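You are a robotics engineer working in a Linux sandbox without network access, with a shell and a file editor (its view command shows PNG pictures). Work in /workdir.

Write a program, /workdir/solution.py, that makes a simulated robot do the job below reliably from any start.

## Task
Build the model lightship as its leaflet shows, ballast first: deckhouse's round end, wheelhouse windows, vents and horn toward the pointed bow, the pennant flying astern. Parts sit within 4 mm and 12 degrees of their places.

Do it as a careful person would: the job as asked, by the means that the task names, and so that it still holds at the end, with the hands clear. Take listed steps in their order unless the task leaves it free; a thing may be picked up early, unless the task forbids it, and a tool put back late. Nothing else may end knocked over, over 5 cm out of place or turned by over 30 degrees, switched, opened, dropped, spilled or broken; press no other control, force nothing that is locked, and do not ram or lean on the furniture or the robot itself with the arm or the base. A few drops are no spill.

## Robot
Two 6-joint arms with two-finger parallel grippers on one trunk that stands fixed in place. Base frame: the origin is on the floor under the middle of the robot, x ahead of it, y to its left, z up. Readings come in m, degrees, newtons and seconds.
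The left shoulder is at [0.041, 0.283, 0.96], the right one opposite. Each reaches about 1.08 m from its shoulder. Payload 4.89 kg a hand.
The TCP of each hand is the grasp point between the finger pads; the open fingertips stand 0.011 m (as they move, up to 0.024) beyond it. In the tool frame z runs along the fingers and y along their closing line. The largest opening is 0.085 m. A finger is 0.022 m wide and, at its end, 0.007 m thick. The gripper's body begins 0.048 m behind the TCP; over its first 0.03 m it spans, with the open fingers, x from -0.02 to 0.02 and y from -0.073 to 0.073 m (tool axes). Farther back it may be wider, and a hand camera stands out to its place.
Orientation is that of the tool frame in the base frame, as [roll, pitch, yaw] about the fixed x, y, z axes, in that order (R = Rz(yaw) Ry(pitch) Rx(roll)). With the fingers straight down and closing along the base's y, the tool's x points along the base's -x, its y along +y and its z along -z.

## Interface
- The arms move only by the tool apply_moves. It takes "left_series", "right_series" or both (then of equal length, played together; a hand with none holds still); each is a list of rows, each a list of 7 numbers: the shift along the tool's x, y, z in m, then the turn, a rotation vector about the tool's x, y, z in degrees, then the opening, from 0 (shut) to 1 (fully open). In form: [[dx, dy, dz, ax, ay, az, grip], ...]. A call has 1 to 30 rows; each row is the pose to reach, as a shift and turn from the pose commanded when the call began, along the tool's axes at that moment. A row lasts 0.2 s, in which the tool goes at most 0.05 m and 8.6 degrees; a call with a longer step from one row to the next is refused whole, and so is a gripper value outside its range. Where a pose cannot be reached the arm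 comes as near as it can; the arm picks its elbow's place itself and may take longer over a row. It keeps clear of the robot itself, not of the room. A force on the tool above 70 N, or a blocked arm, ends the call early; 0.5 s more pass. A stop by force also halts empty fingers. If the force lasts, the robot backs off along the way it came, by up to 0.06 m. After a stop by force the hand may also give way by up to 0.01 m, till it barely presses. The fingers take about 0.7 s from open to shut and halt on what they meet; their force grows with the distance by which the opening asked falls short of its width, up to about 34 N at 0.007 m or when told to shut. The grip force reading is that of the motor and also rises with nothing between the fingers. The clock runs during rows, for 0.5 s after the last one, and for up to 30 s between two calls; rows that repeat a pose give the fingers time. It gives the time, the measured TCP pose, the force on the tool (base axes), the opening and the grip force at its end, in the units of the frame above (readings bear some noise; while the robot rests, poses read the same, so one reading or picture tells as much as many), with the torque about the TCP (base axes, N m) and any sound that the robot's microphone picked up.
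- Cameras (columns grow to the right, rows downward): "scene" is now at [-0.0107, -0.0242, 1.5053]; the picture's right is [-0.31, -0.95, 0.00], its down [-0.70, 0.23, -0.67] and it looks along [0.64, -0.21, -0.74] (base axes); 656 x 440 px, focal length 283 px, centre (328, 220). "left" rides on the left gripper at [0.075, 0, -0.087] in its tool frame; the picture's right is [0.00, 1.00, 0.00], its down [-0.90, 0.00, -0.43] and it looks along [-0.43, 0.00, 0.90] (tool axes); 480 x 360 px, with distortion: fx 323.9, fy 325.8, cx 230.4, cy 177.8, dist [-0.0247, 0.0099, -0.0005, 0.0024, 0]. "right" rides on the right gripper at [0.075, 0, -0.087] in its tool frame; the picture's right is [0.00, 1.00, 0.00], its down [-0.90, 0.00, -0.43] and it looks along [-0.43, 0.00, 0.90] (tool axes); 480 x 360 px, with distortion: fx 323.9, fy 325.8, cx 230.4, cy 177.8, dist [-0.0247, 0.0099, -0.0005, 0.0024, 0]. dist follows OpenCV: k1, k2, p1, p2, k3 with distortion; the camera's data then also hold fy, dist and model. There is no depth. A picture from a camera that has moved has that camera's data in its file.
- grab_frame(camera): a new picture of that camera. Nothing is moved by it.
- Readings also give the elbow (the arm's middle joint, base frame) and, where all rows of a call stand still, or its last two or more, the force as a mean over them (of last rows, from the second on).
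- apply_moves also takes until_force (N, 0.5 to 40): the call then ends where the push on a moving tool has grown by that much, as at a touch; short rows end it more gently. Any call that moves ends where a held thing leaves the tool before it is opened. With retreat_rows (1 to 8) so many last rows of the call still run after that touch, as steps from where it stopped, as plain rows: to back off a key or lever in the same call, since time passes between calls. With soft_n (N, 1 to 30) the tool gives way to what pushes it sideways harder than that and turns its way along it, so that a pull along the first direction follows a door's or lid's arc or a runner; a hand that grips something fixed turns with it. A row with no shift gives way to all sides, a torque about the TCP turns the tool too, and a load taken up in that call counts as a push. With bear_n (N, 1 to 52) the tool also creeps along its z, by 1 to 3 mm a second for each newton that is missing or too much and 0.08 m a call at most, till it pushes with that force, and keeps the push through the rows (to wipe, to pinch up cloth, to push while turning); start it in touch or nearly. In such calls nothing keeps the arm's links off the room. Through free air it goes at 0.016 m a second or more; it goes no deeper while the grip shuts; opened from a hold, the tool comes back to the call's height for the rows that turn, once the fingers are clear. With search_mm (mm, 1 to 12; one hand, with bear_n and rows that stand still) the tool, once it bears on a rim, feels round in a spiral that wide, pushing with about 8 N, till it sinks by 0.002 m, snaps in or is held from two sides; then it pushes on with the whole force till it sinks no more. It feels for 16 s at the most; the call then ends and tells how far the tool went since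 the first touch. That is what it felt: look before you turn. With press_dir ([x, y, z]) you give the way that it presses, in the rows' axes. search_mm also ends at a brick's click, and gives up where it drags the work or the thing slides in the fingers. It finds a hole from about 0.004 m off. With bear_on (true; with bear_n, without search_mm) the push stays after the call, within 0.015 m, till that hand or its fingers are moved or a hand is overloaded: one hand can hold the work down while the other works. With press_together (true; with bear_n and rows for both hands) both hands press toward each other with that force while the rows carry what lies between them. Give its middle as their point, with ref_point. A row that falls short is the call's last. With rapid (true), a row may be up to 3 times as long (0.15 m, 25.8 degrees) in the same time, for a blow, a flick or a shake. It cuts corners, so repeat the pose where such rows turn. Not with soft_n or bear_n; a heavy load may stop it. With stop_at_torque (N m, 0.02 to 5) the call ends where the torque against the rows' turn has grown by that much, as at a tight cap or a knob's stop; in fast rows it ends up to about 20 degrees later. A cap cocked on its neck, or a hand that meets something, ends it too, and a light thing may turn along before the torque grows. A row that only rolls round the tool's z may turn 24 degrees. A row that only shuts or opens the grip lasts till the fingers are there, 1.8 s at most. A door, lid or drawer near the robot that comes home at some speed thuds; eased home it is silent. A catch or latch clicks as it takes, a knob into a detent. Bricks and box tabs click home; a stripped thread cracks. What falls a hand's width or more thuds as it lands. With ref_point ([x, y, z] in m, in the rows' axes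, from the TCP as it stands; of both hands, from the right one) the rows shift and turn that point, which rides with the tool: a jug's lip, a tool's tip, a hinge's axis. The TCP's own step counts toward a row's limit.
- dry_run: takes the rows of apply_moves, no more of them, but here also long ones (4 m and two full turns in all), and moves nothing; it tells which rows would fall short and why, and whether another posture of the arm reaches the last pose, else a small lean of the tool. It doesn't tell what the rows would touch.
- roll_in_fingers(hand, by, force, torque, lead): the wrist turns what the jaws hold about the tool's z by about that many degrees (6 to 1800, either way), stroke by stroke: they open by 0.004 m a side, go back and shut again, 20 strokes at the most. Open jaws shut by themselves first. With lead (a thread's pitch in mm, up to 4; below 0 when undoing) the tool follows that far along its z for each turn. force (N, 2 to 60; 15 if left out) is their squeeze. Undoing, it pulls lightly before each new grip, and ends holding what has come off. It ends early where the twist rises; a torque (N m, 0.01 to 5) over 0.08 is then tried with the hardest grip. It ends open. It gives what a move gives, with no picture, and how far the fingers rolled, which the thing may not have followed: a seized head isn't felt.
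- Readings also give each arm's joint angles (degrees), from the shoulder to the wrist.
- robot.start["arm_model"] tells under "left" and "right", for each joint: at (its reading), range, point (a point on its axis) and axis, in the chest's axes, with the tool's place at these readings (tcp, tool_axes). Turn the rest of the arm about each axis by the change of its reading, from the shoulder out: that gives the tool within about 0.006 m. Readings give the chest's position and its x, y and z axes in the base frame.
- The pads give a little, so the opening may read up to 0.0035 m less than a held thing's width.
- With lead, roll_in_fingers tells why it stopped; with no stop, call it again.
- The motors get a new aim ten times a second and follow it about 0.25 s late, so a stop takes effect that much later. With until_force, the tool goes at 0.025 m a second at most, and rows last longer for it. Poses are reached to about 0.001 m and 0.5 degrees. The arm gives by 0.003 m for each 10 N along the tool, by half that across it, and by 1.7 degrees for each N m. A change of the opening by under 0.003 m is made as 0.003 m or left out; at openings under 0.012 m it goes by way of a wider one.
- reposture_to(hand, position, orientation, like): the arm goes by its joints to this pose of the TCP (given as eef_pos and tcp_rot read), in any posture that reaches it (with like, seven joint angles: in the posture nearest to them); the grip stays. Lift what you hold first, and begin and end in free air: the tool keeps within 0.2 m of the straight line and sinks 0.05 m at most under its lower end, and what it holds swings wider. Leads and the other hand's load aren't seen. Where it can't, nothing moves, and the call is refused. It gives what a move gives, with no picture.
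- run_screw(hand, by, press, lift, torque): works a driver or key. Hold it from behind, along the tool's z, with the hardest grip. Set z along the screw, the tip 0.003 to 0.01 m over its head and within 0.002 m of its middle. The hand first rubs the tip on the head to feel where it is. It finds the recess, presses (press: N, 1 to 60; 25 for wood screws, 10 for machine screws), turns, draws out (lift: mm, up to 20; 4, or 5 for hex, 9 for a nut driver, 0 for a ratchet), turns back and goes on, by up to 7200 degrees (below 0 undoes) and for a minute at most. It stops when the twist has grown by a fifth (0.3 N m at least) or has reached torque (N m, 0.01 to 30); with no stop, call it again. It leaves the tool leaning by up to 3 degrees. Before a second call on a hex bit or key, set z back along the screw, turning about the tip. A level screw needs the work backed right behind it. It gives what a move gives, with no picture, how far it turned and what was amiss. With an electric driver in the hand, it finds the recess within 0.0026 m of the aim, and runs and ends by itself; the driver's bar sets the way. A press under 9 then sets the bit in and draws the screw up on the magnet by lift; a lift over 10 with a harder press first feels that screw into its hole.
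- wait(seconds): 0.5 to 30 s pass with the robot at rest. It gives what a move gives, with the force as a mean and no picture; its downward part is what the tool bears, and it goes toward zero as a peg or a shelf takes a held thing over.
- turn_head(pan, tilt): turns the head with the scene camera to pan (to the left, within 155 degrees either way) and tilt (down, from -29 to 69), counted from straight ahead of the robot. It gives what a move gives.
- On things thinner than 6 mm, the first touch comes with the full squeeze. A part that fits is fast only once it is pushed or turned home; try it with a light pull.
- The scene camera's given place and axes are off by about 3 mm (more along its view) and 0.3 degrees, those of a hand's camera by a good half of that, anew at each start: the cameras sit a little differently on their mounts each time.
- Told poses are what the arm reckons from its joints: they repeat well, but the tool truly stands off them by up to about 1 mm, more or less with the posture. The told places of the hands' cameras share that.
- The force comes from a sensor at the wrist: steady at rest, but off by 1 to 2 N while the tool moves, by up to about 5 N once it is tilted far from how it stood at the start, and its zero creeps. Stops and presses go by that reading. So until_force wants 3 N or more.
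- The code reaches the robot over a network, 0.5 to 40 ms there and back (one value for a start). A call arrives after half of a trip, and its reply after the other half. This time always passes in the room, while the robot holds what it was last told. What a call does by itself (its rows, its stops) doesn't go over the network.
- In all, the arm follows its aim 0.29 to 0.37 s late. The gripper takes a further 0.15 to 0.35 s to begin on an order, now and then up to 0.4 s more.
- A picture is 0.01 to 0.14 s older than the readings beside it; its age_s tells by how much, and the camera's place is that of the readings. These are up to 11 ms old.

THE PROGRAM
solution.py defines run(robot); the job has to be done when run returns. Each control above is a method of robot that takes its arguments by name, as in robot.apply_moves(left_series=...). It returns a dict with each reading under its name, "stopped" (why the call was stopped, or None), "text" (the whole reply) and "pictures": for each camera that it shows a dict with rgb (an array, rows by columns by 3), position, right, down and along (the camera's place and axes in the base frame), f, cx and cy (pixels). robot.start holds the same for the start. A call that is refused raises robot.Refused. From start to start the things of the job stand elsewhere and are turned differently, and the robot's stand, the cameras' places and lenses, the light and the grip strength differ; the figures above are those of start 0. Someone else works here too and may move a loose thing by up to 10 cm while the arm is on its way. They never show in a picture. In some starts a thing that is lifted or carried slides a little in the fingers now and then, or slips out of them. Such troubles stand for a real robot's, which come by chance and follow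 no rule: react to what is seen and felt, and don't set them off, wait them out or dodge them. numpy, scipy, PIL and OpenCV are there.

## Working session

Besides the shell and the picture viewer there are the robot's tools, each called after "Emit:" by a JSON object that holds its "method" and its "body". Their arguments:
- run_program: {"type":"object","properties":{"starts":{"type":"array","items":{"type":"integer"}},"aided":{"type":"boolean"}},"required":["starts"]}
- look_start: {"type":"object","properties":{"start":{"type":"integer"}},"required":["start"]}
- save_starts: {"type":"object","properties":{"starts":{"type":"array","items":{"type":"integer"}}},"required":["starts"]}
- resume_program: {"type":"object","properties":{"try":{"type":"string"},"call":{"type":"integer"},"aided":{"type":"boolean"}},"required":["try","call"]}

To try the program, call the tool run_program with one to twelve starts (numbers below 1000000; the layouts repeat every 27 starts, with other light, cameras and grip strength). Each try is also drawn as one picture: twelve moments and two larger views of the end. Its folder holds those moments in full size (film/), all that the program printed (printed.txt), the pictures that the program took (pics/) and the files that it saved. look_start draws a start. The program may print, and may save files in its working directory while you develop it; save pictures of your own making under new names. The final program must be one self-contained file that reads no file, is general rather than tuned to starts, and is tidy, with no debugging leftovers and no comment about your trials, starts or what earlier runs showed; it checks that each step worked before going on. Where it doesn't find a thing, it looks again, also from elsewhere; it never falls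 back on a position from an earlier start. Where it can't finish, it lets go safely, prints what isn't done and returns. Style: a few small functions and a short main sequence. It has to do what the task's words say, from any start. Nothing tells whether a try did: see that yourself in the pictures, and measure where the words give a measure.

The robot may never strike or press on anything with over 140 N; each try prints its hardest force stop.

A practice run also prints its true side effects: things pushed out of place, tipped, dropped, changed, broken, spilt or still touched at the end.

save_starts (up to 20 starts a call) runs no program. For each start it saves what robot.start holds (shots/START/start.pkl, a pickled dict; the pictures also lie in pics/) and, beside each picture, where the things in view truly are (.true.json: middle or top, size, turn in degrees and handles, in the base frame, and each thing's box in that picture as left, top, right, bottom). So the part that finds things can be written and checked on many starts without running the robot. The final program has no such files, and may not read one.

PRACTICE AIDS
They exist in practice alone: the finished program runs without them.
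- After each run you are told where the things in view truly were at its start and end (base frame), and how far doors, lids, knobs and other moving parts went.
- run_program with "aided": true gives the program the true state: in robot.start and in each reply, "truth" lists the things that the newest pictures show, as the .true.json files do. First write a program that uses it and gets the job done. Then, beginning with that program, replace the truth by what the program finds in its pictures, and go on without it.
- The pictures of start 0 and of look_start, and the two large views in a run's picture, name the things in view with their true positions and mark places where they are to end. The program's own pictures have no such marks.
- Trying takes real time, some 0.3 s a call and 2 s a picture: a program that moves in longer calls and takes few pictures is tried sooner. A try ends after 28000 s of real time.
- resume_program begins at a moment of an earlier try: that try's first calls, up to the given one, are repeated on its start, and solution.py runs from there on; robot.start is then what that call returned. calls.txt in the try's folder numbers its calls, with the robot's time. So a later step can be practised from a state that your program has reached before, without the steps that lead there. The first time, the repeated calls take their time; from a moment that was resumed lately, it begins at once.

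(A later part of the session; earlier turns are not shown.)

```bash
cd /workdir && ls . src dev runs && wc -l src/*.py && cat build.sh
```

```text
.:
build.sh
dev
pics
runs
shots
solution.py
src
start0
tab.py

dev:
__pycache__
collect.py
crops.py
data.py
debug.py
dragtest.py
drop.py
fitparts.py
gt.pkl
handfit.py
inhand.py
kin.py
layouts.pkl
lib.py
log.sh
mcshow.py
mcsource.py
mont.py
montecarlo.py
moves.py
mv.py
noplan.py
odd.sh
ortho.py
palette.py
params.json
peek.py
pics.py
plans.sh
plantest.py
pmodels.py
rec.py
refit.py
showgrasp.py
showhand.py
sub.py

runs:
002_start1
004_start1
005_start1
006_start10
007_start24
008_start24
009_start2
010_start0
010_start4
010_start5
010_start6
011_start3
012_start3
012_start7
013_start108
013_start109
013_start110
013_start111
013_start112
013_start113
014_start117
014_start125
014_start130
014_start134
014_start139
014_start140
015_start162
015_start163
015_start164
015_start165
016_start162
017_start164
018_start162
019_start130
019_start162

src:
a_geometry.py
b_shapes.py
c_models.py
d_vision.py
e_search.py
f_bench.py
g_kinematics.py
h_hand.py
i_plan.py
j_arm.py
k_job.py
   88 src/a_geometry.py
  144 src/b_shapes.py
  171 src/c_models.py
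  122 src/d_vision.py
  166 src/e_search.py
  156 src/f_bench.py
   49 src/g_kinematics.py
   65 src/h_hand.py
  210 src/i_plan.py
  196 src/j_arm.py
  315 src/k_job.py
 1682 total
#!/bin/bash
# ./build.sh [debug] [drop]
cd /workdir; cat src/*.py > solution.py; for x in "$@"; do cat dev/$x.py >> solution.py; done; python3 -c "import solution" && echo built
```

```bash
cd /workdir && cat src/a_geometry.py src/b_shapes.py src/c_models.py
```

```text
"""Builds the model lightship from its kit, in the order of the leaflet.

Every part is described by a few convex solids. These models are fitted to the hand
cameras' pictures (colours to find a part, edges to measure it) and also serve to
choose grasps and paths that keep the hand clear of everything else.
"""
from contextlib import suppress
from copy import copy
from dataclasses import dataclass
from functools import cache, cached_property
from itertools import islice, product

import cv2
import numpy as np
from scipy.spatial import ConvexHull
from scipy.spatial.transform import Rotation

MM = 0.001
MM_AND_DEGREES = np.repeat([MM, np.pi / 180], 3)
UP = np.array([0.0, 0.0, 1.0])


# ---------------------------------------------------------------- poses (4 x 4 matrices)

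def shift(x=0.0, y=0.0, z=0.0):
    pose = np.eye(4)
    pose[:3, 3] = x, y, z
    return pose


def turn(axes, degrees):
    """Rotation about fixed axes, in the order given."""
    pose = np.eye(4)
    pose[:3, :3] = Rotation.from_euler(axes, degrees, degrees=True).as_matrix()
    return pose


def tipped(up):
    """The least turn that points the given direction up."""
    around = heading(up)
    return turn('zyz', (-around, -angle(up, UP), around))


def nudged(pose, step, pivot):
    """The pose shifted by step[:3] and turned by the rotation vector step[3:] about a pivot."""
    change = np.eye(4)
    change[:3, :3] = Rotation.from_rotvec(step[3:]).as_matrix()
    change[:3, 3] = pivot + step[:3] - change[:3, :3] @ pivot
    return change @ pose


def between(a, b, share):
    """The pose at a share of the straight way from a to b."""
    return nudged(a, share * np.append(b[:3, 3] - a[:3, 3], rotation_vector(b @ inverse(a))), a[:3, 3])


def inverse(pose):
    return np.linalg.inv(pose)


def moved(pose, points):
    return points @ pose[:3, :3].T + pose[:3, 3]


def rotation_vector(pose):
    return Rotation.from_matrix(pose[..., :3, :3]).as_rotvec()


def length(vectors):
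    return np.linalg.norm(vectors, axis=-1)


def unit(vectors):
    return vectors / np.maximum(length(vectors), 1e-12)[..., None]


def angle(a, b):
    return np.degrees(np.arccos(np.clip(np.sum(unit(a) * unit(b), -1), -1, 1)))


def heading(vector):
    return np.degrees(np.arctan2(vector[1], vector[0]))


def grid(*axes):
    return np.stack(np.meshgrid(*axes), -1).reshape(-1, len(axes))


# ---------------------------------------------------------------- shapes (given in mm)

# Colours relative to the mat's, as logarithms of green, red/green and blue/green:
# their means, their spreads and the correlations between them.
PALETTE = {
    'mat': ((-0.01, 0.00, 0.00), (0.17, 0.020, 0.021), (-0.42, 0.41, -0.34)),
    'shade': ((-0.45, 0.025, -0.04), (0.15, 0.025, 0.033), (-0.20, 0.10, -0.60)),
    'wood': ((0.09, 0.23, -0.25), (0.17, 0.038, 0.037), (-0.43, 0.26, -0.60)),
    'white': ((0.34, 0.01, 0.10), (0.19, 0.025, 0.026), (-0.18, 0.52, -0.37)),
    'black': ((-0.81, 0.01, 0.09), (0.35, 0.043, 0.101), (-0.13, 0.19, -0.67)),
    'grey': ((-0.39, -0.02, 0.15), (0.20, 0.024, 0.040), (0.00, 0.61, -0.12)),
    'brass': ((-0.20, 0.24, -0.56), (0.34, 0.082, 0.188), (-0.53, 0.52, -0.86)),
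    'yellow': ((0.11, 0.27, -0.67), (0.19, 0.029, 0.112), (-0.44, -0.04, -0.61)),
    'orange': ((-0.19, 0.59, -0.37), (0.24, 0.096, 0.140), (-0.46, 0.42, -0.91)),
    'red': ((-0.51, 0.71, 0.01), (0.39, 0.292, 0.047), (-0.89, 0.77, -0.75)),
    'brown': ((-0.56, 0.25, -0.06), (0.25, 0.069, 0.086), (-0.66, 0.68, -0.79)),
    'blue': ((-0.24, -0.19, 0.49), (0.17, 0.151, 0.155), (0.34, -0.46, -0.89)),
    'green': ((-0.21, -0.22, 0.02), (0.14, 0.048, 0.034), (0.54, 0.66, 0.72)),
    'pane': ((-0.76, -0.03, 0.14), (0.36, 0.118, 0.103), (0.13, -0.27, -0.77)),
    'hole': ((-1.06, 0.11, -0.15), (0.41, 0.147, 0.162), (-0.58, 0.57, -0.78)),
    'lens': ((0.05, 0.13, -0.41), (0.29, 0.022, 0.085), (-0.22, -0.12, -0.51)),
    'peg': ((-0.16, 0.26, -0.26), (0.33, 0.050, 0.083), (-0.33, 0.30, -0.84)),
    'cloth': ((-0.19, -0.35, 0.48), (0.12, 0.025, 0.021), (-0.10, 0.27, -0.49)),
    'floor': ((-0.43, 0.36, -0.27), (0.18, 0.036, 0.065), (-0.48, -0.03, -0.18)),
}
MATERIALS = (*PALETTE, 'table', 'other')


def box(material, x, y, z):
    """A solid is its material and its corner points. A single number is a half width."""
    spans = [(-s, s) if np.isscalar(s) else s for s in (x, y, z)]
    return material, np.array(list(product(*spans)), float)


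def prism(material, outline, *levels):
    """The outline repeated at (scale, z) levels."""
    return material, np.array([(s * x, s * y, z) for s, z in levels for x, y in outline], float)


def lathe(material, *levels, sides=20):
    """A round solid about z, from (radius, z) levels."""
    around = (np.arange(sides) + 0.5) * 2 * np.pi / sides
    return prism(material, 1.006 * np.column_stack([np.cos(around), np.sin(around)]), *levels)


def put(solid, x=0.0, y=0.0, z=0.0, turned=np.eye(4)):
    return solid[0], moved(shift(x, y, z) @ turned, solid[1])


def peg(x, y, depth, material='peg'):
    outline = list(product((-x, x), (-y, y)))
    return prism(material, outline, (1, 0), (1, 1.5 - depth), (1 - 1 / min(x, y), -depth))


def socket(x, z, long, wide=None, y=0.0):
    """The dark mouth of a square socket, or of a round one if no width is given."""
    if wide is None:
        return put(lathe('hole', (long / 2, -0.5), (long / 2, 0.05)), x, y, z)
    return put(box('hole', long / 2, wide / 2, (-0.5, 0.05)), x, y, z)


class Shape:
    """A union of convex solids, with points along its edges (in m)."""

    def __init__(self, solids, spacing=1.5):
        hulls = [ConvexHull(points * MM) for _, points in solids]
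        planes = [h.equations[np.unique(h.equations.round(5), axis=0, return_index=True)[1]] for h in hulls]
        self.planes = np.vstack(planes).astype(np.float32)
        self.first_plane = np.cumsum([0] + [len(p) for p in planes[:-1]])
        self.materials = np.array([MATERIALS.index(name) for name, _ in solids])
        self.corners = np.vstack([h.points[h.vertices] for h in hulls])
        self.low, self.high = self.corners.min(0), self.corners.max(0)
        self.middle, self.radius = (self.low + self.high) / 2, length(self.high - self.low) / 2
        self.centre_of_mass = np.average([h.min_bound + h.max_bound for h in hulls], 0, [h.volume for h in hulls]) / 2
        samples = [sample for h in hulls for sample in edge_samples(h, spacing * MM)]
        self.edge, self.tangent, self.sides, self.weight = map(np.array, zip(*samples))
        points = np.vstack([self.corners, self.edge])
        self.skin = points[np.unique(np.floor(points / (2 * spacing * MM)), axis=0, return_index=True)[1]]

    @cached_property
    def areas(self):
        """How much of each material shows from an average direction."""
        steps, step = np.linspace(-self.radius, self.radius, 30, retstep=True)
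        shown = np.array([self.cast(self.middle + axes[2], unit(grid(steps, steps, [-1]) @ axes))[1]
                          for axes in Rotation.random(20, 0).as_matrix()])
        return np.bincount(shown[shown >= 0]) * step ** 2 / len(shown)

    def distance(self, points):
        """A lower bound on each point's distance from the shape; negative inside it."""
        heights = points.astype(np.float32) @ self.planes[:, :3].T + self.planes[:, 3]
        return np.maximum.reduceat(heights, self.first_plane, 1).min(1)

    def cast(self, origin, rays):
        """Distance and material of what each ray meets first (inf and -1 for nothing)."""
        slope = rays.astype(np.float32) @ self.planes[:, :3].T + np.float32(1e-12)
        reach = -(self.planes[:, :3] @ origin.astype(np.float32) + self.planes[:, 3]) / slope
        enter = np.maximum.reduceat(np.where(slope < 0, reach, -np.inf), self.first_plane, 1)
        leave = np.minimum.reduceat(np.where(slope > 0, reach, np.inf), self.first_plane, 1)
        enter[(enter > leave) | (enter < 0)] = np.inf
        distance = enter.min(1)
        return distance, np.where(distance < np.inf, self.materials[enter.argmin(1)], -1)

    def outline(self, eye):
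        """The edges that show from the eye: points, tangents and weights."""
        facing = np.einsum('ijk,ik->ij', self.sides, eye - self.edge) > 0
        sharp = np.sum(self.sides[:, 0] * self.sides[:, 1], 1) < 0.75
        chosen = (facing[:, 0] != facing[:, 1]) | (facing[:, 0] & sharp)
        points, tangents, weights = self.edge[chosen], self.tangent[chosen], self.weight[chosen]
        rays, distance = unit(points - eye), length(points - eye)
        aside = np.cross(rays, tangents)
        (near_a, a), (near_b, b) = (self.cast(eye, unit(points + s * unit(aside) - eye))
                                    for s in (0.3 * MM, -0.3 * MM))
        near, far = np.minimum(near_a, near_b) - distance, np.maximum(near_a, near_b) - distance
        shows = (far > -MM) & (-6 * MM < near) & (near < 2.5 * MM)
        crease = facing[chosen].all(1) | (far > 3 * MM)
        weights = weights * length(aside) * shows * np.where(a != b, 1, 0.25 * crease)
        keep = weights > 0
        return points[keep], tangents[keep], weights[keep]


def edge_samples(hull, spacing):
    for facet, corner in np.ndindex(hull.neighbors.shape):
        normals = hull.equations[[facet, hull.neighbors[facet, corner]], :3]
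        if facet < hull.neighbors[facet, corner] and normals[0] @ normals[1] < 0.9999:
            start, end = hull.points[np.delete(hull.simplices[facet], corner)]
            size = length(end - start) / spacing
            for share in (np.arange(np.ceil(size)) + 0.5) / np.ceil(size):
                yield start + share * (end - start), unit(end - start), normals, size / np.ceil(size)


def cast(eye, rays, things):
    """Distance and material of what the rays meet first among things, given as (shape, pose)."""
    distance, material = np.full(len(rays), np.inf), np.full(len(rays), -1)
    for shape, pose in things:
        origin, local = (eye - pose[:3, 3]) @ pose[:3, :3], rays @ pose[:3, :3] + 1e-12
        low, high = (shape.low - origin) / local, (shape.high - origin) / local
        near = np.flatnonzero(np.minimum(low, high).max(1) < np.maximum(low, high).min(1))
        if len(near):
            met, what = shape.cast(origin, local[near])
            first = met < distance[near]
            distance[near[first]], material[near[first]] = met[first], what[first]
    return distance, material


# ---------------------------------------------------------------- the kit
# A part's origin is the middle of the face that it sits on; +x points to the bow.
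# The board, with the hull and the leaflet on it, has its origin on the mat under the hull.

FORWARD, ACROSS = turn('y', 90), turn('x', 90)
MAT_THICKNESS, RACK_TOP, RACK_LINE, DECK = 6, 20, -120, 80


def mirrored(points):
    return [(x, side * y) for x, y in points for side in (1, -1)]


def lifeboat_ring(long, wide, z):
    return [(long * x, side * wide * (1 - abs(x) ** 2.37), z) for x in np.linspace(-1, 1, 9) for side in (1, -1)]


@dataclass(eq=False)
class Kind:
    """A sort of part.

    grips: where it can be held, as (centre, closing axis, width); axis 'r' is any across z.
    symmetry: how many turns about z look alike (0 for a round part).
    depth: how far it goes into its seat.
    rolls: whether it can roll between the pads, so that its peg should stay in sight.
    """
    name: str
    solids: list
    grips: list
    symmetry: int
    depth: float
    rolls: bool = False

    @cached_property
    def shape(self):
        return Shape(self.solids)

    @cached_property
    def rests(self):
        """The turns in which it can lie on a level top, upright first."""
        hull, turns = ConvexHull(self.shape.corners), [np.eye(4)]
        heights = -hull.equations @ np.append(self.shape.centre_of_mass, 1)
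        for up, height in sorted(zip(-hull.equations[:, :3], heights), key=lambda rest: rest[1]):
            if (hull.equations @ np.append(self.shape.centre_of_mass - height * up, 1)).max() < 0.3 * MM:
                up = np.array([np.hypot(*up[:2]), 0, up[2]]) if self.symmetry == 0 else up
                twins = [up, up * (-1, -1, 1)][:self.symmetry or 1]
                if min(angle(twin, known[2, :3]) for twin in twins for known in turns) > 22:
                    turns.append(tipped(up))
        return turns


BALLAST = Kind('ballast', [
    ('grey', np.array([(x, y, z) for inset, z in ((1.5, 0), (0, 1.5), (0, 30.5), (1.5, 32))
                       for x, y in mirrored([(inset - 30, 13 - inset), (30 - inset, 13 - inset)])]))],
    [((0, 0, 31), 'y', 26), ((0, 0, 31), 'x', 60), ((0, 0, 16), 'y', 26), ((0, 0, 16), 'x', 60), ((0, 0, 16), 'z', 32)],
    2, 20)

HOUSE_OUTLINE = mirrored([(-85, 25), (68, 25), (79, 19), (85, 7.7)])
DECKHOUSE = Kind('deckhouse', [
    prism('white', HOUSE_OUTLINE, (1, 0), (1, 28.1)), prism('green', HOUSE_OUTLINE, (1, 28.1), (1, 30)),
    socket(62, 30, 14.3, 14.3), socket(29, 30, 8.3, 8.3), socket(4, 30, 12), socket(-22, 30, 8.3, 8.3),
    socket(-59, 30, 16.3, 8.3), box('brown', (-15.5, -4.5), 25.1, (2, 24)), box('hole', 30.2, 13.2, (-0.05, 0.5)),
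    *(put(lathe('pane', (3, -25.1), (3, 25.1), sides=8), x, 0, 19, ACROSS) for x in (-70, -50, -30, 10, 30, 50))],
    [((x, 0, 20), 'y', 50) for x in (0, -25, 25, -50, 50)], 1, 12)

VENT = Kind('cowl vent', [
    peg(4, 4, 11.7), lathe('white', (7, 0), (6.55, 1.8)), lathe('white', (6.55, 1), (6.55, 28.3)),
    put(lathe('white', (8.9, 7), (8.2, 0.5), (6.3, -4.9), (2.5, -7.5)), 0, 0, 28.3, FORWARD),
    put(lathe('red', (7.6, 6), (7.6, 7.1)), 0, 0, 28.3, FORWARD)],
    [((0, 0, 28.3), 'x', 14.6), ((4, 0, 28.3), 'y', 17.8), ((0, 0, 10), 'r', 13.2), ((2, 0, 12.8), 'z', 48.7)], 1, 11.5)

LIFEBOAT = Kind('lifeboat', [
    peg(8, 4, 12), box('brown', 12.8, 6.8, (0, 3.9)),
    ('white', np.array(lifeboat_ring(24.4, 10.4, 15) + lifeboat_ring(21.8, 8.3, 6) + [(19.5, 0, 3.4), (-19.5, 0, 3.4)])),
    ('orange', np.array(lifeboat_ring(24.4, 10.4, 15) + [(20.3, 0, 19.6), (-20.3, 0, 19.6)]))],
    [((0, 0, 14), 'y', 20.8), ((0, 0, 14), 'x', 48.8), ((0, 0, 3.8), 'z', 31.6)], 2, 12, rolls=True)

FUNNEL = Kind('funnel', [
    lathe('peg', (5.9, 0), (5.9, -10.3), (4.9, -11.8)), lathe('yellow', (11.3, 0), (11.3, 1.4), (10.4, 3.4)),
    lathe('yellow', (10.4, 1), (10.4, 45.7)), lathe('black', (10.4, 45.7), (11.2, 60))],
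    [((0, 0, 55), 'r', 22.5), ((0, 0, 28), 'r', 21)], 0, 12)

WHEELHOUSE = Kind('wheelhouse', [
    peg(7, 7, 12.4), box('white', 15.8, 17.7, (0, 24.8)), box('brown', 18, 20, (24.8, 35.2)),
    socket(0, 35.2, 8.3, 8.3), box('brown', (-15.9, 0), 5.6, (0.4, 21.8)),
    *(box('pane', (0, 15.9), (y - 4, y + 4), (12, 21.3)) for y in (-10.5, 0, 10.5)),
    *(box('pane', (x - 4, x + 4), 17.8, (12, 21.3)) for x in (8, -2))],
    [((0, 0, 30), 'y', 40), ((0, 0, 30), 'x', 36), ((0, 0, 12), 'y', 35.6), ((0, 0, 12), 'x', 31.8),
     ((0, 0, 11.4), 'z', 47.6)], 1, 12)

HORN = Kind('fog horn', [
    peg(4, 4, 8.9, 'brass'), box('brass', 5.7, 5.7, (0, 11.6)),
    *(put(solid, 0, 0, 16.2, FORWARD) for solid in (
        lathe('brass', (4.2, -8.1), (4.2, 6.2)), lathe('brass', (4.2, 6.2), (5, 13)),
        lathe('brass', (5, 13), (8.8, 20.1)), lathe('black', (8.2, 19.6), (8.2, 20.2))))],
    [((0, 0, 8), 'y', 11.8), *(((6, y, 16.2), 'x', 28.3) for y in (0, 2.5, -2.5)),
     *(((0, y, 5), 'x', 11.8) for y in (2.5, -2.5)), ((19, 0, 16.2), 'z', 17.6), ((0, 0, 6), 'z', 29.8)], 1, 9)

PENNANT = Kind('pennant', [
    peg(4, 4, 11.7), box('white', 5.9, 5.9, (0, 15.7)), lathe('peg', (2, 15.7), (2, 62.4), sides=10),
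    lathe('brass', (1, 60.6), (2.4, 62), (2.4, 64), (1, 65.4), sides=10),
    ('blue', np.array([(x, y, z) for x, z in ((-2, 41.8), (-2, 59.9), (-34, 49.6)) for y in (-0.6, 0.6)]))],
    [((0, 0, 11), 'y', 11.8), ((0, 0, 11), 'x', 11.8)], 1, 12)

WINDLASS = Kind('windlass', [
    peg(6, 6, 12), box('black', 10.7, 12.7, (0, 3.5)),
    box('black', 7.7, (9, 11.7), (3.5, 24.3)), box('black', 7.7, (-11.7, -9), (3.5, 24.3)),
    *(put(solid, 0, 0, 16.7, ACROSS) for solid in (
        lathe('brass', (5.8, -9), (5.8, 9)), lathe('green', (8.4, 4.9), (8.4, 7.1)),
        lathe('green', (8.4, -7.1), (8.4, -4.9))))],
    [((0, 0, 17), 'y', 23.8), ((0, 0, 16.7), 'x', 16.9), ((0, 0, 2), 'x', 21.6), ((0, 0, 6.5), 'z', 37.1)], 2, 12)

SKYLIGHT = Kind('skylight', [
    peg(6, 6, 12), box('brown', 15.8, 13.8, (0, 12)),
    ('brown', np.array([(x, y, z) for x in (-16.7, 16.7) for y, z in ((-14.6, 12), (14.6, 12), (0, 19.6))])),
    *(('pane', np.array([(a * x, b * y, 19.6 - 0.52 * y + t) for x, y, t in product((2.5, 13.5), (3.2, 12.2), (-0.5, 0.3))]))
      for a, b in product((1, -1), (1, -1)))],
    [((0, 0, 17), 'x', 33.6), ((0, 0, 12), 'y', 29.6), ((0, 0, 12.5), 'x', 33.6), ((0, 0, 3.8), 'z', 31.6)], 2, 12)

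MAST = Kind('mast', [
    lathe('peg', (5, 0), (5, -15.5), (4, -17)), lathe('brass', (6.6, 0), (6.6, 3.9)),
    lathe('yellow', (5.8, 3.9), (5.5, 100.7)), lathe('brass', (7.9, 100.7), (7.9, 103.8)),
    lathe('peg', (4, 103.8), (4, 114), (3, 115.5))],
    [((0, 0, 102), 'r', 15.8), ((0, 0, 70), 'r', 11.4)], 0, 17)

LANTERN = Kind('lantern', [
    lathe('black', (11.5, 0), (11.5, 14)), lathe('lens', (10.7, 14), (10.7, 25.6)),
    lathe('black', (12, 25.6), (12, 26.9), (4, 32.8)), lathe('black', (4, 32.8), (2, 37), sides=10)],
    [((0, 0, 24), 'r', 24), ((0, 0, 8), 'r', 23), ((0, 0, 18.5), 'z', 37)], 0, 11.5)

# The leaflet's steps: (kind, the step that it sits on or None for the hull, x and z of its seat there).
STEPS = [(BALLAST, None, 0, DECK - 20), (DECKHOUSE, None, 0, DECK),
         (VENT, 1, 29, 30), (VENT, 1, -22, 30), (LIFEBOAT, 1, -59, 30),
         (FUNNEL, 1, 4, 30), (WHEELHOUSE, 1, 62, 30), (HORN, 6, 0, 35.2),
         (PENNANT, None, -186, DECK), (WINDLASS, None, 155, DECK), (SKYLIGHT, None, -148, DECK),
         (MAST, None, 108, DECK), (MAST, None, -108, DECK), (LANTERN, 11, 0, 103.8), (LANTERN, 12, 0, 103.8)]

# The racks' sockets: x, length, width (None if round), and the kinds that stand in them.
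RACK_SOCKETS = [(-370, 10, None, [MAST]), (380, 10, None, [MAST]), (325, 12, None, [FUNNEL]),
                (268, 14.2, 14.2, [WHEELHOUSE]), (-160, 16.2, 8.2, [LIFEBOAT]),
                *((x, 12.2, 12.2, [SKYLIGHT, WINDLASS]) for x in (-237, 140)),
                *((x, 8.2, 8.2, [VENT, HORN, PENNANT]) for x in (-300, -90, 80, 200))]

STERN = [(-133, 46.5, 82), (-163, 41, 84), (-184, 33, 85), (-199, 23, 86), (-207, 12, 86), (-210, 0, 86)]
BOW = [(130, 42, 83), (155, 33, 86), (183, 19, 89), (210, 0, 91)]
DECK_OUTLINE = mirrored([point[:2] for point in STERN + BOW] + [(-100, 48), (70, 48), (105, 46)])


def rim(start, end, side):
    return 'white', np.array([(x - inset * np.sign(x), side * (y - inset), z) for x, y, top in (start, end)
                              for inset in (0, 2.5) for z in (DECK, top)])


DECK_SOCKETS = [socket(-186, DECK, 8.2, 8.2), socket(-148, DECK, 12.2, 12.2), socket(-108, DECK, 10),
                socket(0, DECK, 60.3, 26.3), socket(108, DECK, 10), socket(155, DECK, 12.2, 12.2)]
RACKS = [box('wood', span, (RACK_LINE - 14, RACK_LINE + 14), (0, RACK_TOP)) for span in ((-390.5, -70), (60, 400.5))]
RACKS += [socket(x, RACK_TOP, long, wide, RACK_LINE) for x, long, wide, _ in RACK_SOCKETS]
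MAT = box('mat', 420, (-200, 320), (-MAT_THICKNESS, 0))
HULL = [prism('wood', DECK_OUTLINE, (0.99, DECK - 1), (0.99, DECK)), box('black', 133, 50, (0, 12)),
        box('black', 110, 25, (12, 40)),
        ('red', np.array([(a * x, b * y, z) for a, b, z in ((1, 1.02, DECK - 1), (0.95, 0.98, 50), (0.85, 0.5, 28))
                          for x, y in DECK_OUTLINE])),
        *(rim(*pair, side) for end in (STERN, BOW) for pair in zip(end, end[1:]) for side in (1, -1))]
LEAFLET = 'other', np.array([(x, y, z) for x in (-211, 211) for y, z in ((122.5, 0), (267, 291), (272, 291), (300, 0))])

TABLE = box('table', 1000, 1000, (-50, -MAT_THICKNESS))

BOARD_PIECES = [Shape([TABLE], 100), Shape([MAT], 4), Shape(RACKS, 2), Shape(HULL + DECK_SOCKETS, 2), Shape([LEAFLET], 4)]
LANDMARKS = Shape(DECK_SOCKETS + RACKS + [MAT])
WHOLE_BOARD = Shape(HULL + RACKS + [MAT], 6)
```

```bash
cd /workdir && cat src/d_vision.py src/e_search.py src/f_bench.py
```

```text
# ---------------------------------------------------------------- pictures

class View:
    """A picture, freed of distortion, with its camera and the fingers that stand in it."""

    def __init__(self, picture, correction=np.eye(4), fingers=()):
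        self.focal, self.centre = picture['f'], np.array([picture['cx'], picture['cy']])
        self.size = np.array(picture['rgb'].shape[1::-1])
        lens = np.array([[self.focal, 0, picture['cx']], [0, self.focal, picture['cy']], [0, 0, 1]])
        told = lens.copy()
        told[1, 1] = picture.get('fy', self.focal)
        maps = cv2.initUndistortRectifyMap(told, np.array(picture.get('dist', np.zeros(5)), float), None,
                                           lens, self.size.tolist(), cv2.CV_32FC1)
        self.image = sample(cv2.GaussianBlur(picture['rgb'].astype(np.float32), (0, 0), 0.6), np.dstack(maps[:2]))
        self.pose = camera_pose(picture) @ correction
        self.eye, self.fingers = self.pose[:3, 3], list(fingers)

    def within(self, frame):
        """The same view, told in another frame."""
        view = copy(self)
        view.pose = inverse(frame) @ self.pose
        view.eye, view.fingers = view.pose[:3, 3], [(shape, inverse(frame) @ pose) for shape, pose in self.fingers]
        return view

    def local(self, points):
        return (points - self.eye) @ self.pose[:3, :3]

    def project(self, points):
        local = self.local(points)
        return local[..., :2] / np.maximum(local[..., 2:], 0.01) * self.focal + self.centre

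    def rays(self, pixels):
        flat = (pixels - self.centre) / self.focal
        return unit(flat @ self.pose[:3, :2].T + self.pose[:3, 2])

    def shows(self, points, others=()):
        """Which points are in the picture and not behind a finger or another thing."""
        pixels = self.project(points)
        inside = np.all((pixels > 4) & (pixels < self.size - 5), -1)
        met, _ = cast(self.eye, unit(points - self.eye), self.fingers + list(others))
        return inside & (met > length(points - self.eye) - 1.5 * MM)


def camera_pose(picture):
    pose = shift(*picture['position'])
    pose[:3, :3] = Rotation.from_matrix(np.column_stack([picture[k] for k in ('right', 'down', 'along')])).as_matrix()
    return pose


def sample(image, pixels):
    pixels = pixels.astype(np.float32)
    return cv2.remap(image, pixels[..., 0], pixels[..., 1], cv2.INTER_LINEAR, borderMode=cv2.BORDER_REPLICATE)


# ---------------------------------------------------------------- measuring by edges

class Edges:
    """A model's edges in one view, with the steps in colour that lie across each of them."""

    def __init__(self, view, shape, pose, reach, others):
        points, tangents, weights = shape.outline(moved(inverse(pose), view.eye))
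        keep = view.shows(moved(pose, points), others)
        self.view, self.points, self.weights = view, points[keep], weights[keep]
        self.start = view.project(moved(pose, self.points))
        along = unit(view.project(moved(pose, self.points + 0.1 * MM * tangents[keep])) - self.start)
        self.normals = along[:, ::-1] * (1, -1)
        if not keep.any():
            return
        self.pixel = np.median(view.local(moved(pose, self.points))[:, 2]) / view.focal
        half = int(2 * reach / self.pixel) + 6
        steps = np.arange(-half, half + 1) / 2
        line = self.start[:, None] + steps[:, None] * self.normals[:, None]
        colours = sum(sample(view.image, line + k * along[:, None]) for k in (-1, 0, 1)) / 3
        slope = length(colours[:, 4:] - colours[:, :-4])
        before, here, after = slope[:, :-2], slope[:, 1:-1], slope[:, 2:]
        peak = (here > before) & (here >= after)
        self.offsets = steps[3:-3] + peak * (after - before) / np.maximum(8 * here - 4 * (before + after), 1e-6)
        contrast = here / (colours[:, 3:-3].mean(2) + 40)
        self.strengths = peak * contrast ** 2 / (contrast ** 2 + 0.15 ** 2) * (1 + np.minimum(contrast, 1)) / 2

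    def match(self, pose, spread):
        """How far each edge lies from the steps near it (pixels), and how well they back it."""
        at = np.sum((self.view.project(moved(pose, self.points)) - self.start) * self.normals, 1)
        gaps = self.offsets - at[:, None]
        shares = self.strengths * np.exp(-0.5 * (gaps / max(spread / self.pixel, 0.8)) ** 2)
        total = shares.sum(1) + 0.1
        return (shares * gaps).sum(1) / (total - 0.1 + 1e-9), 1 - 0.1 / total

    def rates(self, pose, pivot):
        """How many pixels each edge moves across itself for a shift or turn of the model."""
        points = moved(pose, self.points)
        local = self.view.local(points)
        depthwise = -np.sum(self.normals * local[:, :2], 1, keepdims=True) / local[:, 2:]
        rate = np.hstack([self.normals, depthwise]) * self.view.focal / local[:, 2:] @ self.view.pose[:3, :3].T
        return np.hstack([rate, np.cross(points - pivot, rate)])


def fit(shape, pose, views, slack, others=(), spreads=(2, 1, 0.5, 0.3), frame=None):
    """Moves a model onto the edges in the views; returns its pose and the share of edges found.

    slack tells how far it may be off the given pose: mm along and degrees about the axes of
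    the frame, or else the base's axes through the model's middle.
    """
    frame = shift(*moved(pose, shape.middle)) if frame is None else frame
    first, anchor, axes = pose, moved(inverse(pose), frame[:3, 3]), np.kron(np.eye(2), frame[:3, :3])
    stiffness = axes @ np.diag((MM_AND_DEGREES * slack) ** -2.0) @ axes.T
    for spread in np.array(spreads) * MM:
        seen = [e for e in (Edges(view, shape, pose, 2.5 * spread, others) for view in views) if len(e.points)]
        for _ in range(6):
            pivot = moved(pose, anchor)
            drift = np.append(pivot - frame[:3, 3], rotation_vector(pose @ inverse(first)))
            normal, pull, found, total = stiffness.copy(), -stiffness @ drift, 0, 1e-9
            for edges in seen:
                gaps, backing = edges.match(pose, spread)
                rates = edges.rates(pose, pivot)
                weighted = rates.T * edges.weights * backing * min(1, 50 / edges.weights.sum())
                normal, pull = normal + weighted @ rates, pull + weighted @ gaps
                found, total = found + edges.weights @ backing, total + edges.weights.sum()
            pose = nudged(pose, np.linalg.solve(normal, pull), pivot)
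    return pose, found / total


# ---------------------------------------------------------------- finding by colour

PLAUSIBLE, SURE = 0.74, 0.89
BACKGROUNDS = {'mat': ['mat', 'shade'], 'wood': ['wood', 'peg'], 'green': ['green'], 'table': ['wood', 'floor', 'cloth']}


def colour_odds(image, mat_colour):
    """The log likelihood of each material in the palette, at every pixel."""
    tone = np.log((image + 6) / (mat_colour + 6)) @ np.array([[0, 1, 0], [1, -1, -1], [0, 0, 1]])
    odds = []
    for mean, spread, (a, b, c) in PALETTE.values():
        whiten = np.linalg.cholesky(np.linalg.inv(np.outer(spread, spread) * [[1, a, b], [a, 1, c], [b, c, 1]]))
        odds.append(np.log(np.diag(whiten).prod()) - 4.5 * np.log1p(np.sum(((tone - mean) @ whiten) ** 2, -1) / 6))
    return np.array(odds, np.float32)


class Sight:
    """A view at half size, and how much its colours speak for something more than the bare board."""

    def __init__(self, view, board, mat_colour):
        self.view, image = view, view.image[::2, ::2]
        self.rays = view.rays(grid(np.arange(0, view.size[0], 2), np.arange(0, view.size[1], 2)))
        self.bare = [a.reshape(image.shape[:2]) for a in cast(view.eye, self.rays, board + view.fingers)]
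        mat = self.bare[1] == MATERIALS.index('mat')
        self.mat_colour = np.median(image[mat], 0) if mat.mean() > 0.1 else mat_colour
        self.colours = colour_odds(image, self.mat_colour)
        self.layers = {}
        self.expect([])

    def expect(self, things):
        """Takes these things as known, so that their pixels speak for nothing else."""
        depth, seen = (a.copy() for a in self.bare)
        for shape, pose in things:
            key = shape, pose.tobytes()
            if key not in self.layers:
                met, what = cast(self.view.eye, self.rays, [(shape, pose)])
                self.layers[key] = np.flatnonzero(what >= 0), met[what >= 0], what[what >= 0]
            at, met, what = self.layers[key]
            first = met < depth.flat[at]
            depth.flat[at[first]], seen.flat[at[first]] = met[first], what[first]
        background, plain = np.full(seen.shape, -np.inf, np.float32), np.zeros(seen.shape, bool)
        for name, looks in BACKGROUNDS.items():
            here = seen == MATERIALS.index(name)
            odds = self.colours[[MATERIALS.index(look) for look in looks]].max(0)
            background, plain = np.where(grown(here), np.maximum(background, odds), background), plain | here
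        background = np.where(grown(~plain), self.colours.max(0), background)
        self.odds = np.pad(self.colours - background, ((0, 0), (1, 1), (1, 1)))
        self.depth = np.pad(depth, 1)

    def cells(self, pixels):
        at = np.clip(np.rint(pixels / 2).astype(int) + 1, 0, np.array(self.depth.shape[::-1]) - 1)
        return at[..., 1], at[..., 0]

    def promise(self, shape, points):
        """The share of the shape's colours that is found around each point, and whether it is in sight."""
        at, spread = self.cells(self.view.project(points)), 0.5 * shape.radius
        shows = self.depth[at] > length(points - self.view.eye)
        pixels = spread * self.view.focal / 2 / max(self.view.eye[2] - points[:, 2].min(), 0.15)
        best, found = self.odds.max(0), np.zeros(len(points))
        for material in np.flatnonzero(shape.areas):
            marks = np.float32(self.odds[material] > np.maximum(best - 1, 1))
            area = cv2.GaussianBlur(marks, (0, 0), pixels)[at] * 2 * np.pi * spread ** 2
            found += shape.areas[material] * np.tanh(area / shape.areas[material])
        return found / shape.areas.sum(), shows

    def weigh(self, shape, pose, shifts):
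        """For each shift of the shape: the evidence for it, the area that shows, and its whole area (mm2)."""
        view, centre = self.view, moved(pose, shape.middle)
        spacing = max(2 * MM, shape.radius / 25)
        steps = np.arange(-shape.radius, shape.radius, spacing) * view.focal / max(view.local(centre)[2], 0.05)
        pixels = view.project(centre) + 1.1 * grid(steps, steps)
        distance, material = cast(view.eye, view.rays(pixels), [(shape, pose)])
        hit, area = material >= 0, (1.1 * spacing / MM) ** 2
        rows, columns = self.cells(pixels[hit] + (view.project(centre + shifts) - view.project(centre))[:, None])
        farther = length(centre + shifts - view.eye) - length(centre - view.eye)
        shows = self.depth[rows, columns] > distance[hit] + farther[:, None] - 4 * MM
        evidence = (np.clip(self.odds[material[hit], rows, columns], -3, 3) * shows).sum(1)
        return area * np.array([evidence, shows.sum(1), np.full(len(shifts), hit.sum() + 1e-6)])


def grown(mask):
    return cv2.dilate(mask.astype(np.uint8), np.ones((3, 3))) > 0


def weigh(sights, shape, pose, shifts=np.zeros((1, 3))):
    """For each shift: the evidence for the shape in an average view, and that for each mm2 of it."""
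    evidence, shown, whole = np.array([s.weigh(shape, pose, shifts) for s in sights]).transpose(1, 0, 2)
    return evidence.sum(0) / ((shown / whole).sum(0) + 0.3), evidence.sum(0) / (shown.sum(0) + 0.1 * whole.mean(0))


@dataclass
class Match:
    """A fitted pose, with how well the colours (-3 to 3) and the edges (0 to 1) agree."""
    pose: np.ndarray
    evidence: float
    colours: float = 0.0
    edges: float = 1.0

    def rank(self):
        return self.evidence * self.edges ** 2

    @property
    def quality(self):
        """A large part is told by its colours, even where its edges are faint."""
        return (self.edges + 0.1 * self.colours + 0.15 * (self.evidence > 3500)) * (self.colours > 0.4)


def best_match(matches):
    return max((m for m in matches if m and m.quality > PLAUSIBLE), key=Match.rank, default=None)


def match(shape, pose, sights, others, slack, spreads=(2, 1, 0.5, 0.3)):
    pose, edges = fit(shape, pose, [s.view for s in sights], slack, others, spreads)
    evidence, colours = weigh(sights, shape, pose)
    return Match(pose, evidence[0], colours[0], edges)


def likely_spots(shape, sights, ground):
    """The places on the ground where the shape's colours gather most, best first."""
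    gathered, shown = np.array([s.promise(shape, ground + min(0.5 * shape.radius, 20 * MM) * UP) for s in sights]).transpose(1, 0, 2)
    promise = (gathered * shown).sum(0) / (shown.sum(0) + 0.3)
    promise[ground[:, 2] < np.median(ground[:, 2]) - 3 * MM] *= 0.6
    while promise.max() > 0.05:
        spot = ground[promise.argmax()]
        promise[length(ground - spot) < max(shape.radius, 25 * MM)] = 0
        yield spot


def standing(shape, turned, spot):
    """The pose in which the turned shape stands on the spot."""
    middle, lowest = moved(turned, shape.middle), moved(turned, shape.corners)[:, 2].min()
    return shift(*(spot - (middle[0], middle[1], lowest))) @ turned


def guesses(kind, spot, sights, ground, leaning):
    """The poses around a spot that the colours back best: lying flat, or perhaps leaning on something."""
    shape, reach = kind.shape, max(20 * MM, 0.45 * kind.shape.radius)
    nearby = ground[length((ground - spot)[:, :2]) < reach]
    levels, counts = np.unique(np.round((nearby[:, 2] - spot[2]) / (2 * MM)) * 2 * MM, return_counts=True)
    steps = np.linspace(-reach, reach, 15)
    shifts = grid(steps, steps, levels[counts.argsort()[-2:]])

    def tried(turned):
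        pose = standing(shape, turned, spot)
        evidence, _ = weigh(sights, shape, pose, shifts)
        return Match(shift(*shifts[evidence.argmax()]) @ pose, evidence.max())

    found = []
    for rest in kind.rests:
        span = 360 if rest[2, 2] < 0.99 else 360 / kind.symmetry if kind.symmetry else 1
        found += [tried(turn('z', yaw) @ rest) for yaw in np.arange(0, span, 10 if shape.radius > 0.05 else 18)]
    found = sorted(found, key=Match.rank)[-8:]
    for degrees, axis in product((24, -24, 12, -12, 6, -6) if leaning else (), 'xyz'):
        found = [max(guess, tried(turn(axis, degrees) @ guess.pose), key=Match.rank) for guess in found]
    least = 0.6 * max(0, *(guess.evidence for guess in found))
    return [guess.pose for guess in found if guess.evidence > least]


def best_sights(sights, shape, centre, least=0.3):
    """The sights that show most of a thing at that place."""
    around = centre + 0.5 * shape.radius * grid((-1, 0, 1), (-1, 0, 1), (0, 1))
    shares = [np.mean(s.depth[s.cells(s.view.project(around))] > length(around - s.view.eye)) for s in sights]
    order = np.argsort([-share / length(centre - s.view.eye) for share, s in zip(shares, sights)])
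    return [sights[i] for i in order[:3] if shares[i] > least]


# ---------------------------------------------------------------- where things are

MAT_HEIGHT = 0.746


def find_board(view):
    """Finds the board by the hull's red side in a picture from the head; returns its pose and the fit."""
    red, green, blue = view.image.transpose(2, 0, 1) + 6
    redness = np.clip(np.log(red * blue / green ** 2) + np.log(red / green) - 0.5, 0, 1)
    shifts, found = grid(np.arange(0.5, 1.1, 0.008), np.arange(-0.5, 0.5, 0.008), [MAT_HEIGHT]), []
    side = np.array([(x, -0.98 * y, 62) for x, y in DECK_OUTLINE if y >= 0]) * MM
    side = np.vstack([np.linspace(*pair, 3) for pair in zip(side[side[:, 0].argsort()], side[side[:, 0].argsort()][1:])])
    for yaw in range(-150, -29, 3):
        points = shifts[:, None] + moved(turn('z', yaw), side)
        on, over, under = (sample(redness, view.project(points + rise * UP)).mean(1) for rise in (0, 0.045, -0.06))
        score = on - (over + under) / 2
        found.append((score.max(), shift(*shifts[score.argmax()]) @ turn('z', yaw)))
    rough = max(found, key=lambda guess: guess[0])[1]
    fits = [fit(WHOLE_BOARD, rough @ shift(x, y), [view], (20, 20, 2, 0.1, 0.1, 3), spreads=(10, 6, 4, 3))
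            for x, y in product((-0.02, 0, 0.02), (-0.01, 0.01))]
    return max(fits, key=lambda result: result[1])


@dataclass(eq=False)
class Part:
    """One part of the kit. It has no pose while it is lost or in a hand.

    offered: whether it has been brought to its seat yet, with or without success.
    """
    kind: Kind
    host: 'Part'
    seat: np.ndarray
    pose: np.ndarray = None
    last_seen: np.ndarray = None
    seated: bool = False
    held: bool = False
    offered: bool = False

    @property
    def centre(self):
        return moved(self.pose, self.kind.shape.middle)


class Bench:
    """What is known of the board and the parts."""

    def __init__(self):
        self.board, self.parts = None, []
        for kind, host, x, z in STEPS:
            self.parts.append(Part(kind, None if host is None else self.parts[host], shift(x * MM, 0, z * MM)))

    def goal(self, part):
        return (part.host.pose if part.host else self.board) @ part.seat

    def judge(self, part):
        """Notes whether a part that has just been measured sits in its place."""
        goal = self.goal(part)
        off = inverse(goal) @ part.pose
        span = 360 / (part.kind.symmetry or 360)
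        twist = (heading(off[:3, 0]) + span / 2) % span - span / 2
        part.seated = (length(off[:2, 3]) < 3 * MM and -5 * MM < off[2, 3] < 2.5 * MM
                       and angle(off[:3, 2], UP) < 7 and abs(twist) < 8)
        if part.seated:
            part.pose = goal @ shift(*off[:2, 3]) @ turn('z', twist)
        return part.seated

    def fixtures(self):
        return [(shape, self.board) for shape in BOARD_PIECES]

    def placed(self, *left_out):
        return [(p.kind.shape, p.pose) for p in self.parts if p.pose is not None and p not in left_out]

    def things(self, *left_out):
        return self.fixtures() + self.placed(*left_out)

    def loose(self):
        """The parts that are still to be seated, the largest first."""
        return sorted((p for p in self.parts if not p.seated and not p.held), key=lambda p: -p.kind.shape.areas.sum())

    def rack_seats(self, kind):
        return [self.board @ shift(x * MM, RACK_LINE * MM, RACK_TOP * MM) @ turn('z', yaw)
                for x, long, wide, kinds in RACK_SOCKETS if kind in kinds
                for yaw in range(0, 360 // kind.symmetry if kind.symmetry else 1, 90 if long == wide else 180)]

    def ground(self, centre=None, reach=0.13):
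        """Points on the tops where a part can lie: around a centre, or anywhere."""
        points = moved(self.board, grid(np.arange(-540, 541, 5), np.arange(-250, 230, 5), [0]) * MM)
        if centre is not None:
            points = points[length((points - centre)[:, :2]) < reach]
        eye = self.board[:3, 3] + 20 * UP
        tops = self.fixtures() + [(p.kind.shape, p.pose) for p in self.parts if p.seated and p.kind is DECKHOUSE]
        return eye + unit(points - eye) * cast(eye, unit(points - eye), tops)[0][:, None]

    def move_board(self, pose):
        for part in self.parts:
            if part.pose is not None:
                part.pose = pose @ inverse(self.board) @ part.pose
        self.board = pose

    def measure_board(self, views, slack, spreads):
        pose, edges = fit(LANDMARKS, self.board, views, slack, self.things()[3:], spreads, self.board)
        self.move_board(pose)
        return edges

    def prefer_forward(self, part):
        """Of like parts, the first to be seated is the one that lies nearest to the bow."""
        for twin in self.parts:
            if twin.kind is part.kind and not twin.seated and twin.pose is not None:
                if part.pose is None or (twin.centre - part.centre) @ self.board[:3, 0] > 0:
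                    part.pose, twin.pose = twin.pose, part.pose

    def search(self, part, sights, ground, leaning=False):
        """The best match for the part in a socket or on the ground, among what isn't known as something else."""
        shape, others, best = part.kind.shape, self.things(part)[2:], None
        if part.offered and (near := best_sights(sights, shape, moved(self.goal(part), shape.middle))):
            best = best_match(match(shape, shift(z=z) @ self.goal(part), near, others, (2, 2, 2, 4, 4, 4)) for z in (0, 7 * MM))
        for spot in islice(likely_spots(shape, sights, ground), 10):
            if (best is None or best.quality < SURE) and (near := best_sights(sights, shape, spot + 0.015 * UP)):
                racked = [seat for seat in self.rack_seats(part.kind) if length((seat[:3, 3] - spot)[:2]) < 0.06]
                best = best_match([best, *(match(shape, pose, near, others, (4, 4, 3, 8, 8, 12))
                                           for pose in racked + guesses(part.kind, spot, near, ground, leaning))])
        if best and part.kind is BALLAST and best.pose[2, 2] < 0:
            best.pose = best.pose @ shift(z=shape.high[2]) @ turn('x', 180)
        return best

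    def measure(self, part, sights, thoroughly):
        """Measures a loose part anew if these sights show it; it is lost if it is gone from there."""
        shape, near = part.kind.shape, self.sights_of(part, sights, 0.3 if thoroughly else 0.7)
        if not near:
            return
        found = match(shape, part.pose, near, self.things(part)[2:], (3, 3, 3, 6, 6, 8))
        if thoroughly or weigh(near, shape, part.pose)[1][0] < 0.4:
            found = best_match([found, self.search(part, near, self.ground(part.centre), thoroughly)])
            part.last_seen, part.pose = part.centre, found.pose if found else None
        elif found.quality > SURE and len(near) > 1:
            part.pose = found.pose

    def update(self, sights, wanted=None):
        """Checks the loose parts that these sights show, and looks in them for lost ones."""
        for part in self.loose():
            if part.pose is not None:
                self.measure(part, sights, part is wanted)
        for least in (SURE, PLAUSIBLE):
            for part in self.loose():
                if part.pose is None:
                    for sight in sights:
                        sight.expect(self.placed())
                    found = self.search(part, sights, self.ground(), part is wanted)
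                    part.pose = found.pose if found and found.quality > least else None

    def sights_of(self, part, sights, least=0.3):
        for sight in sights:
            sight.expect(self.placed(part))
        return best_sights(sights, part.kind.shape, part.centre, least)
```

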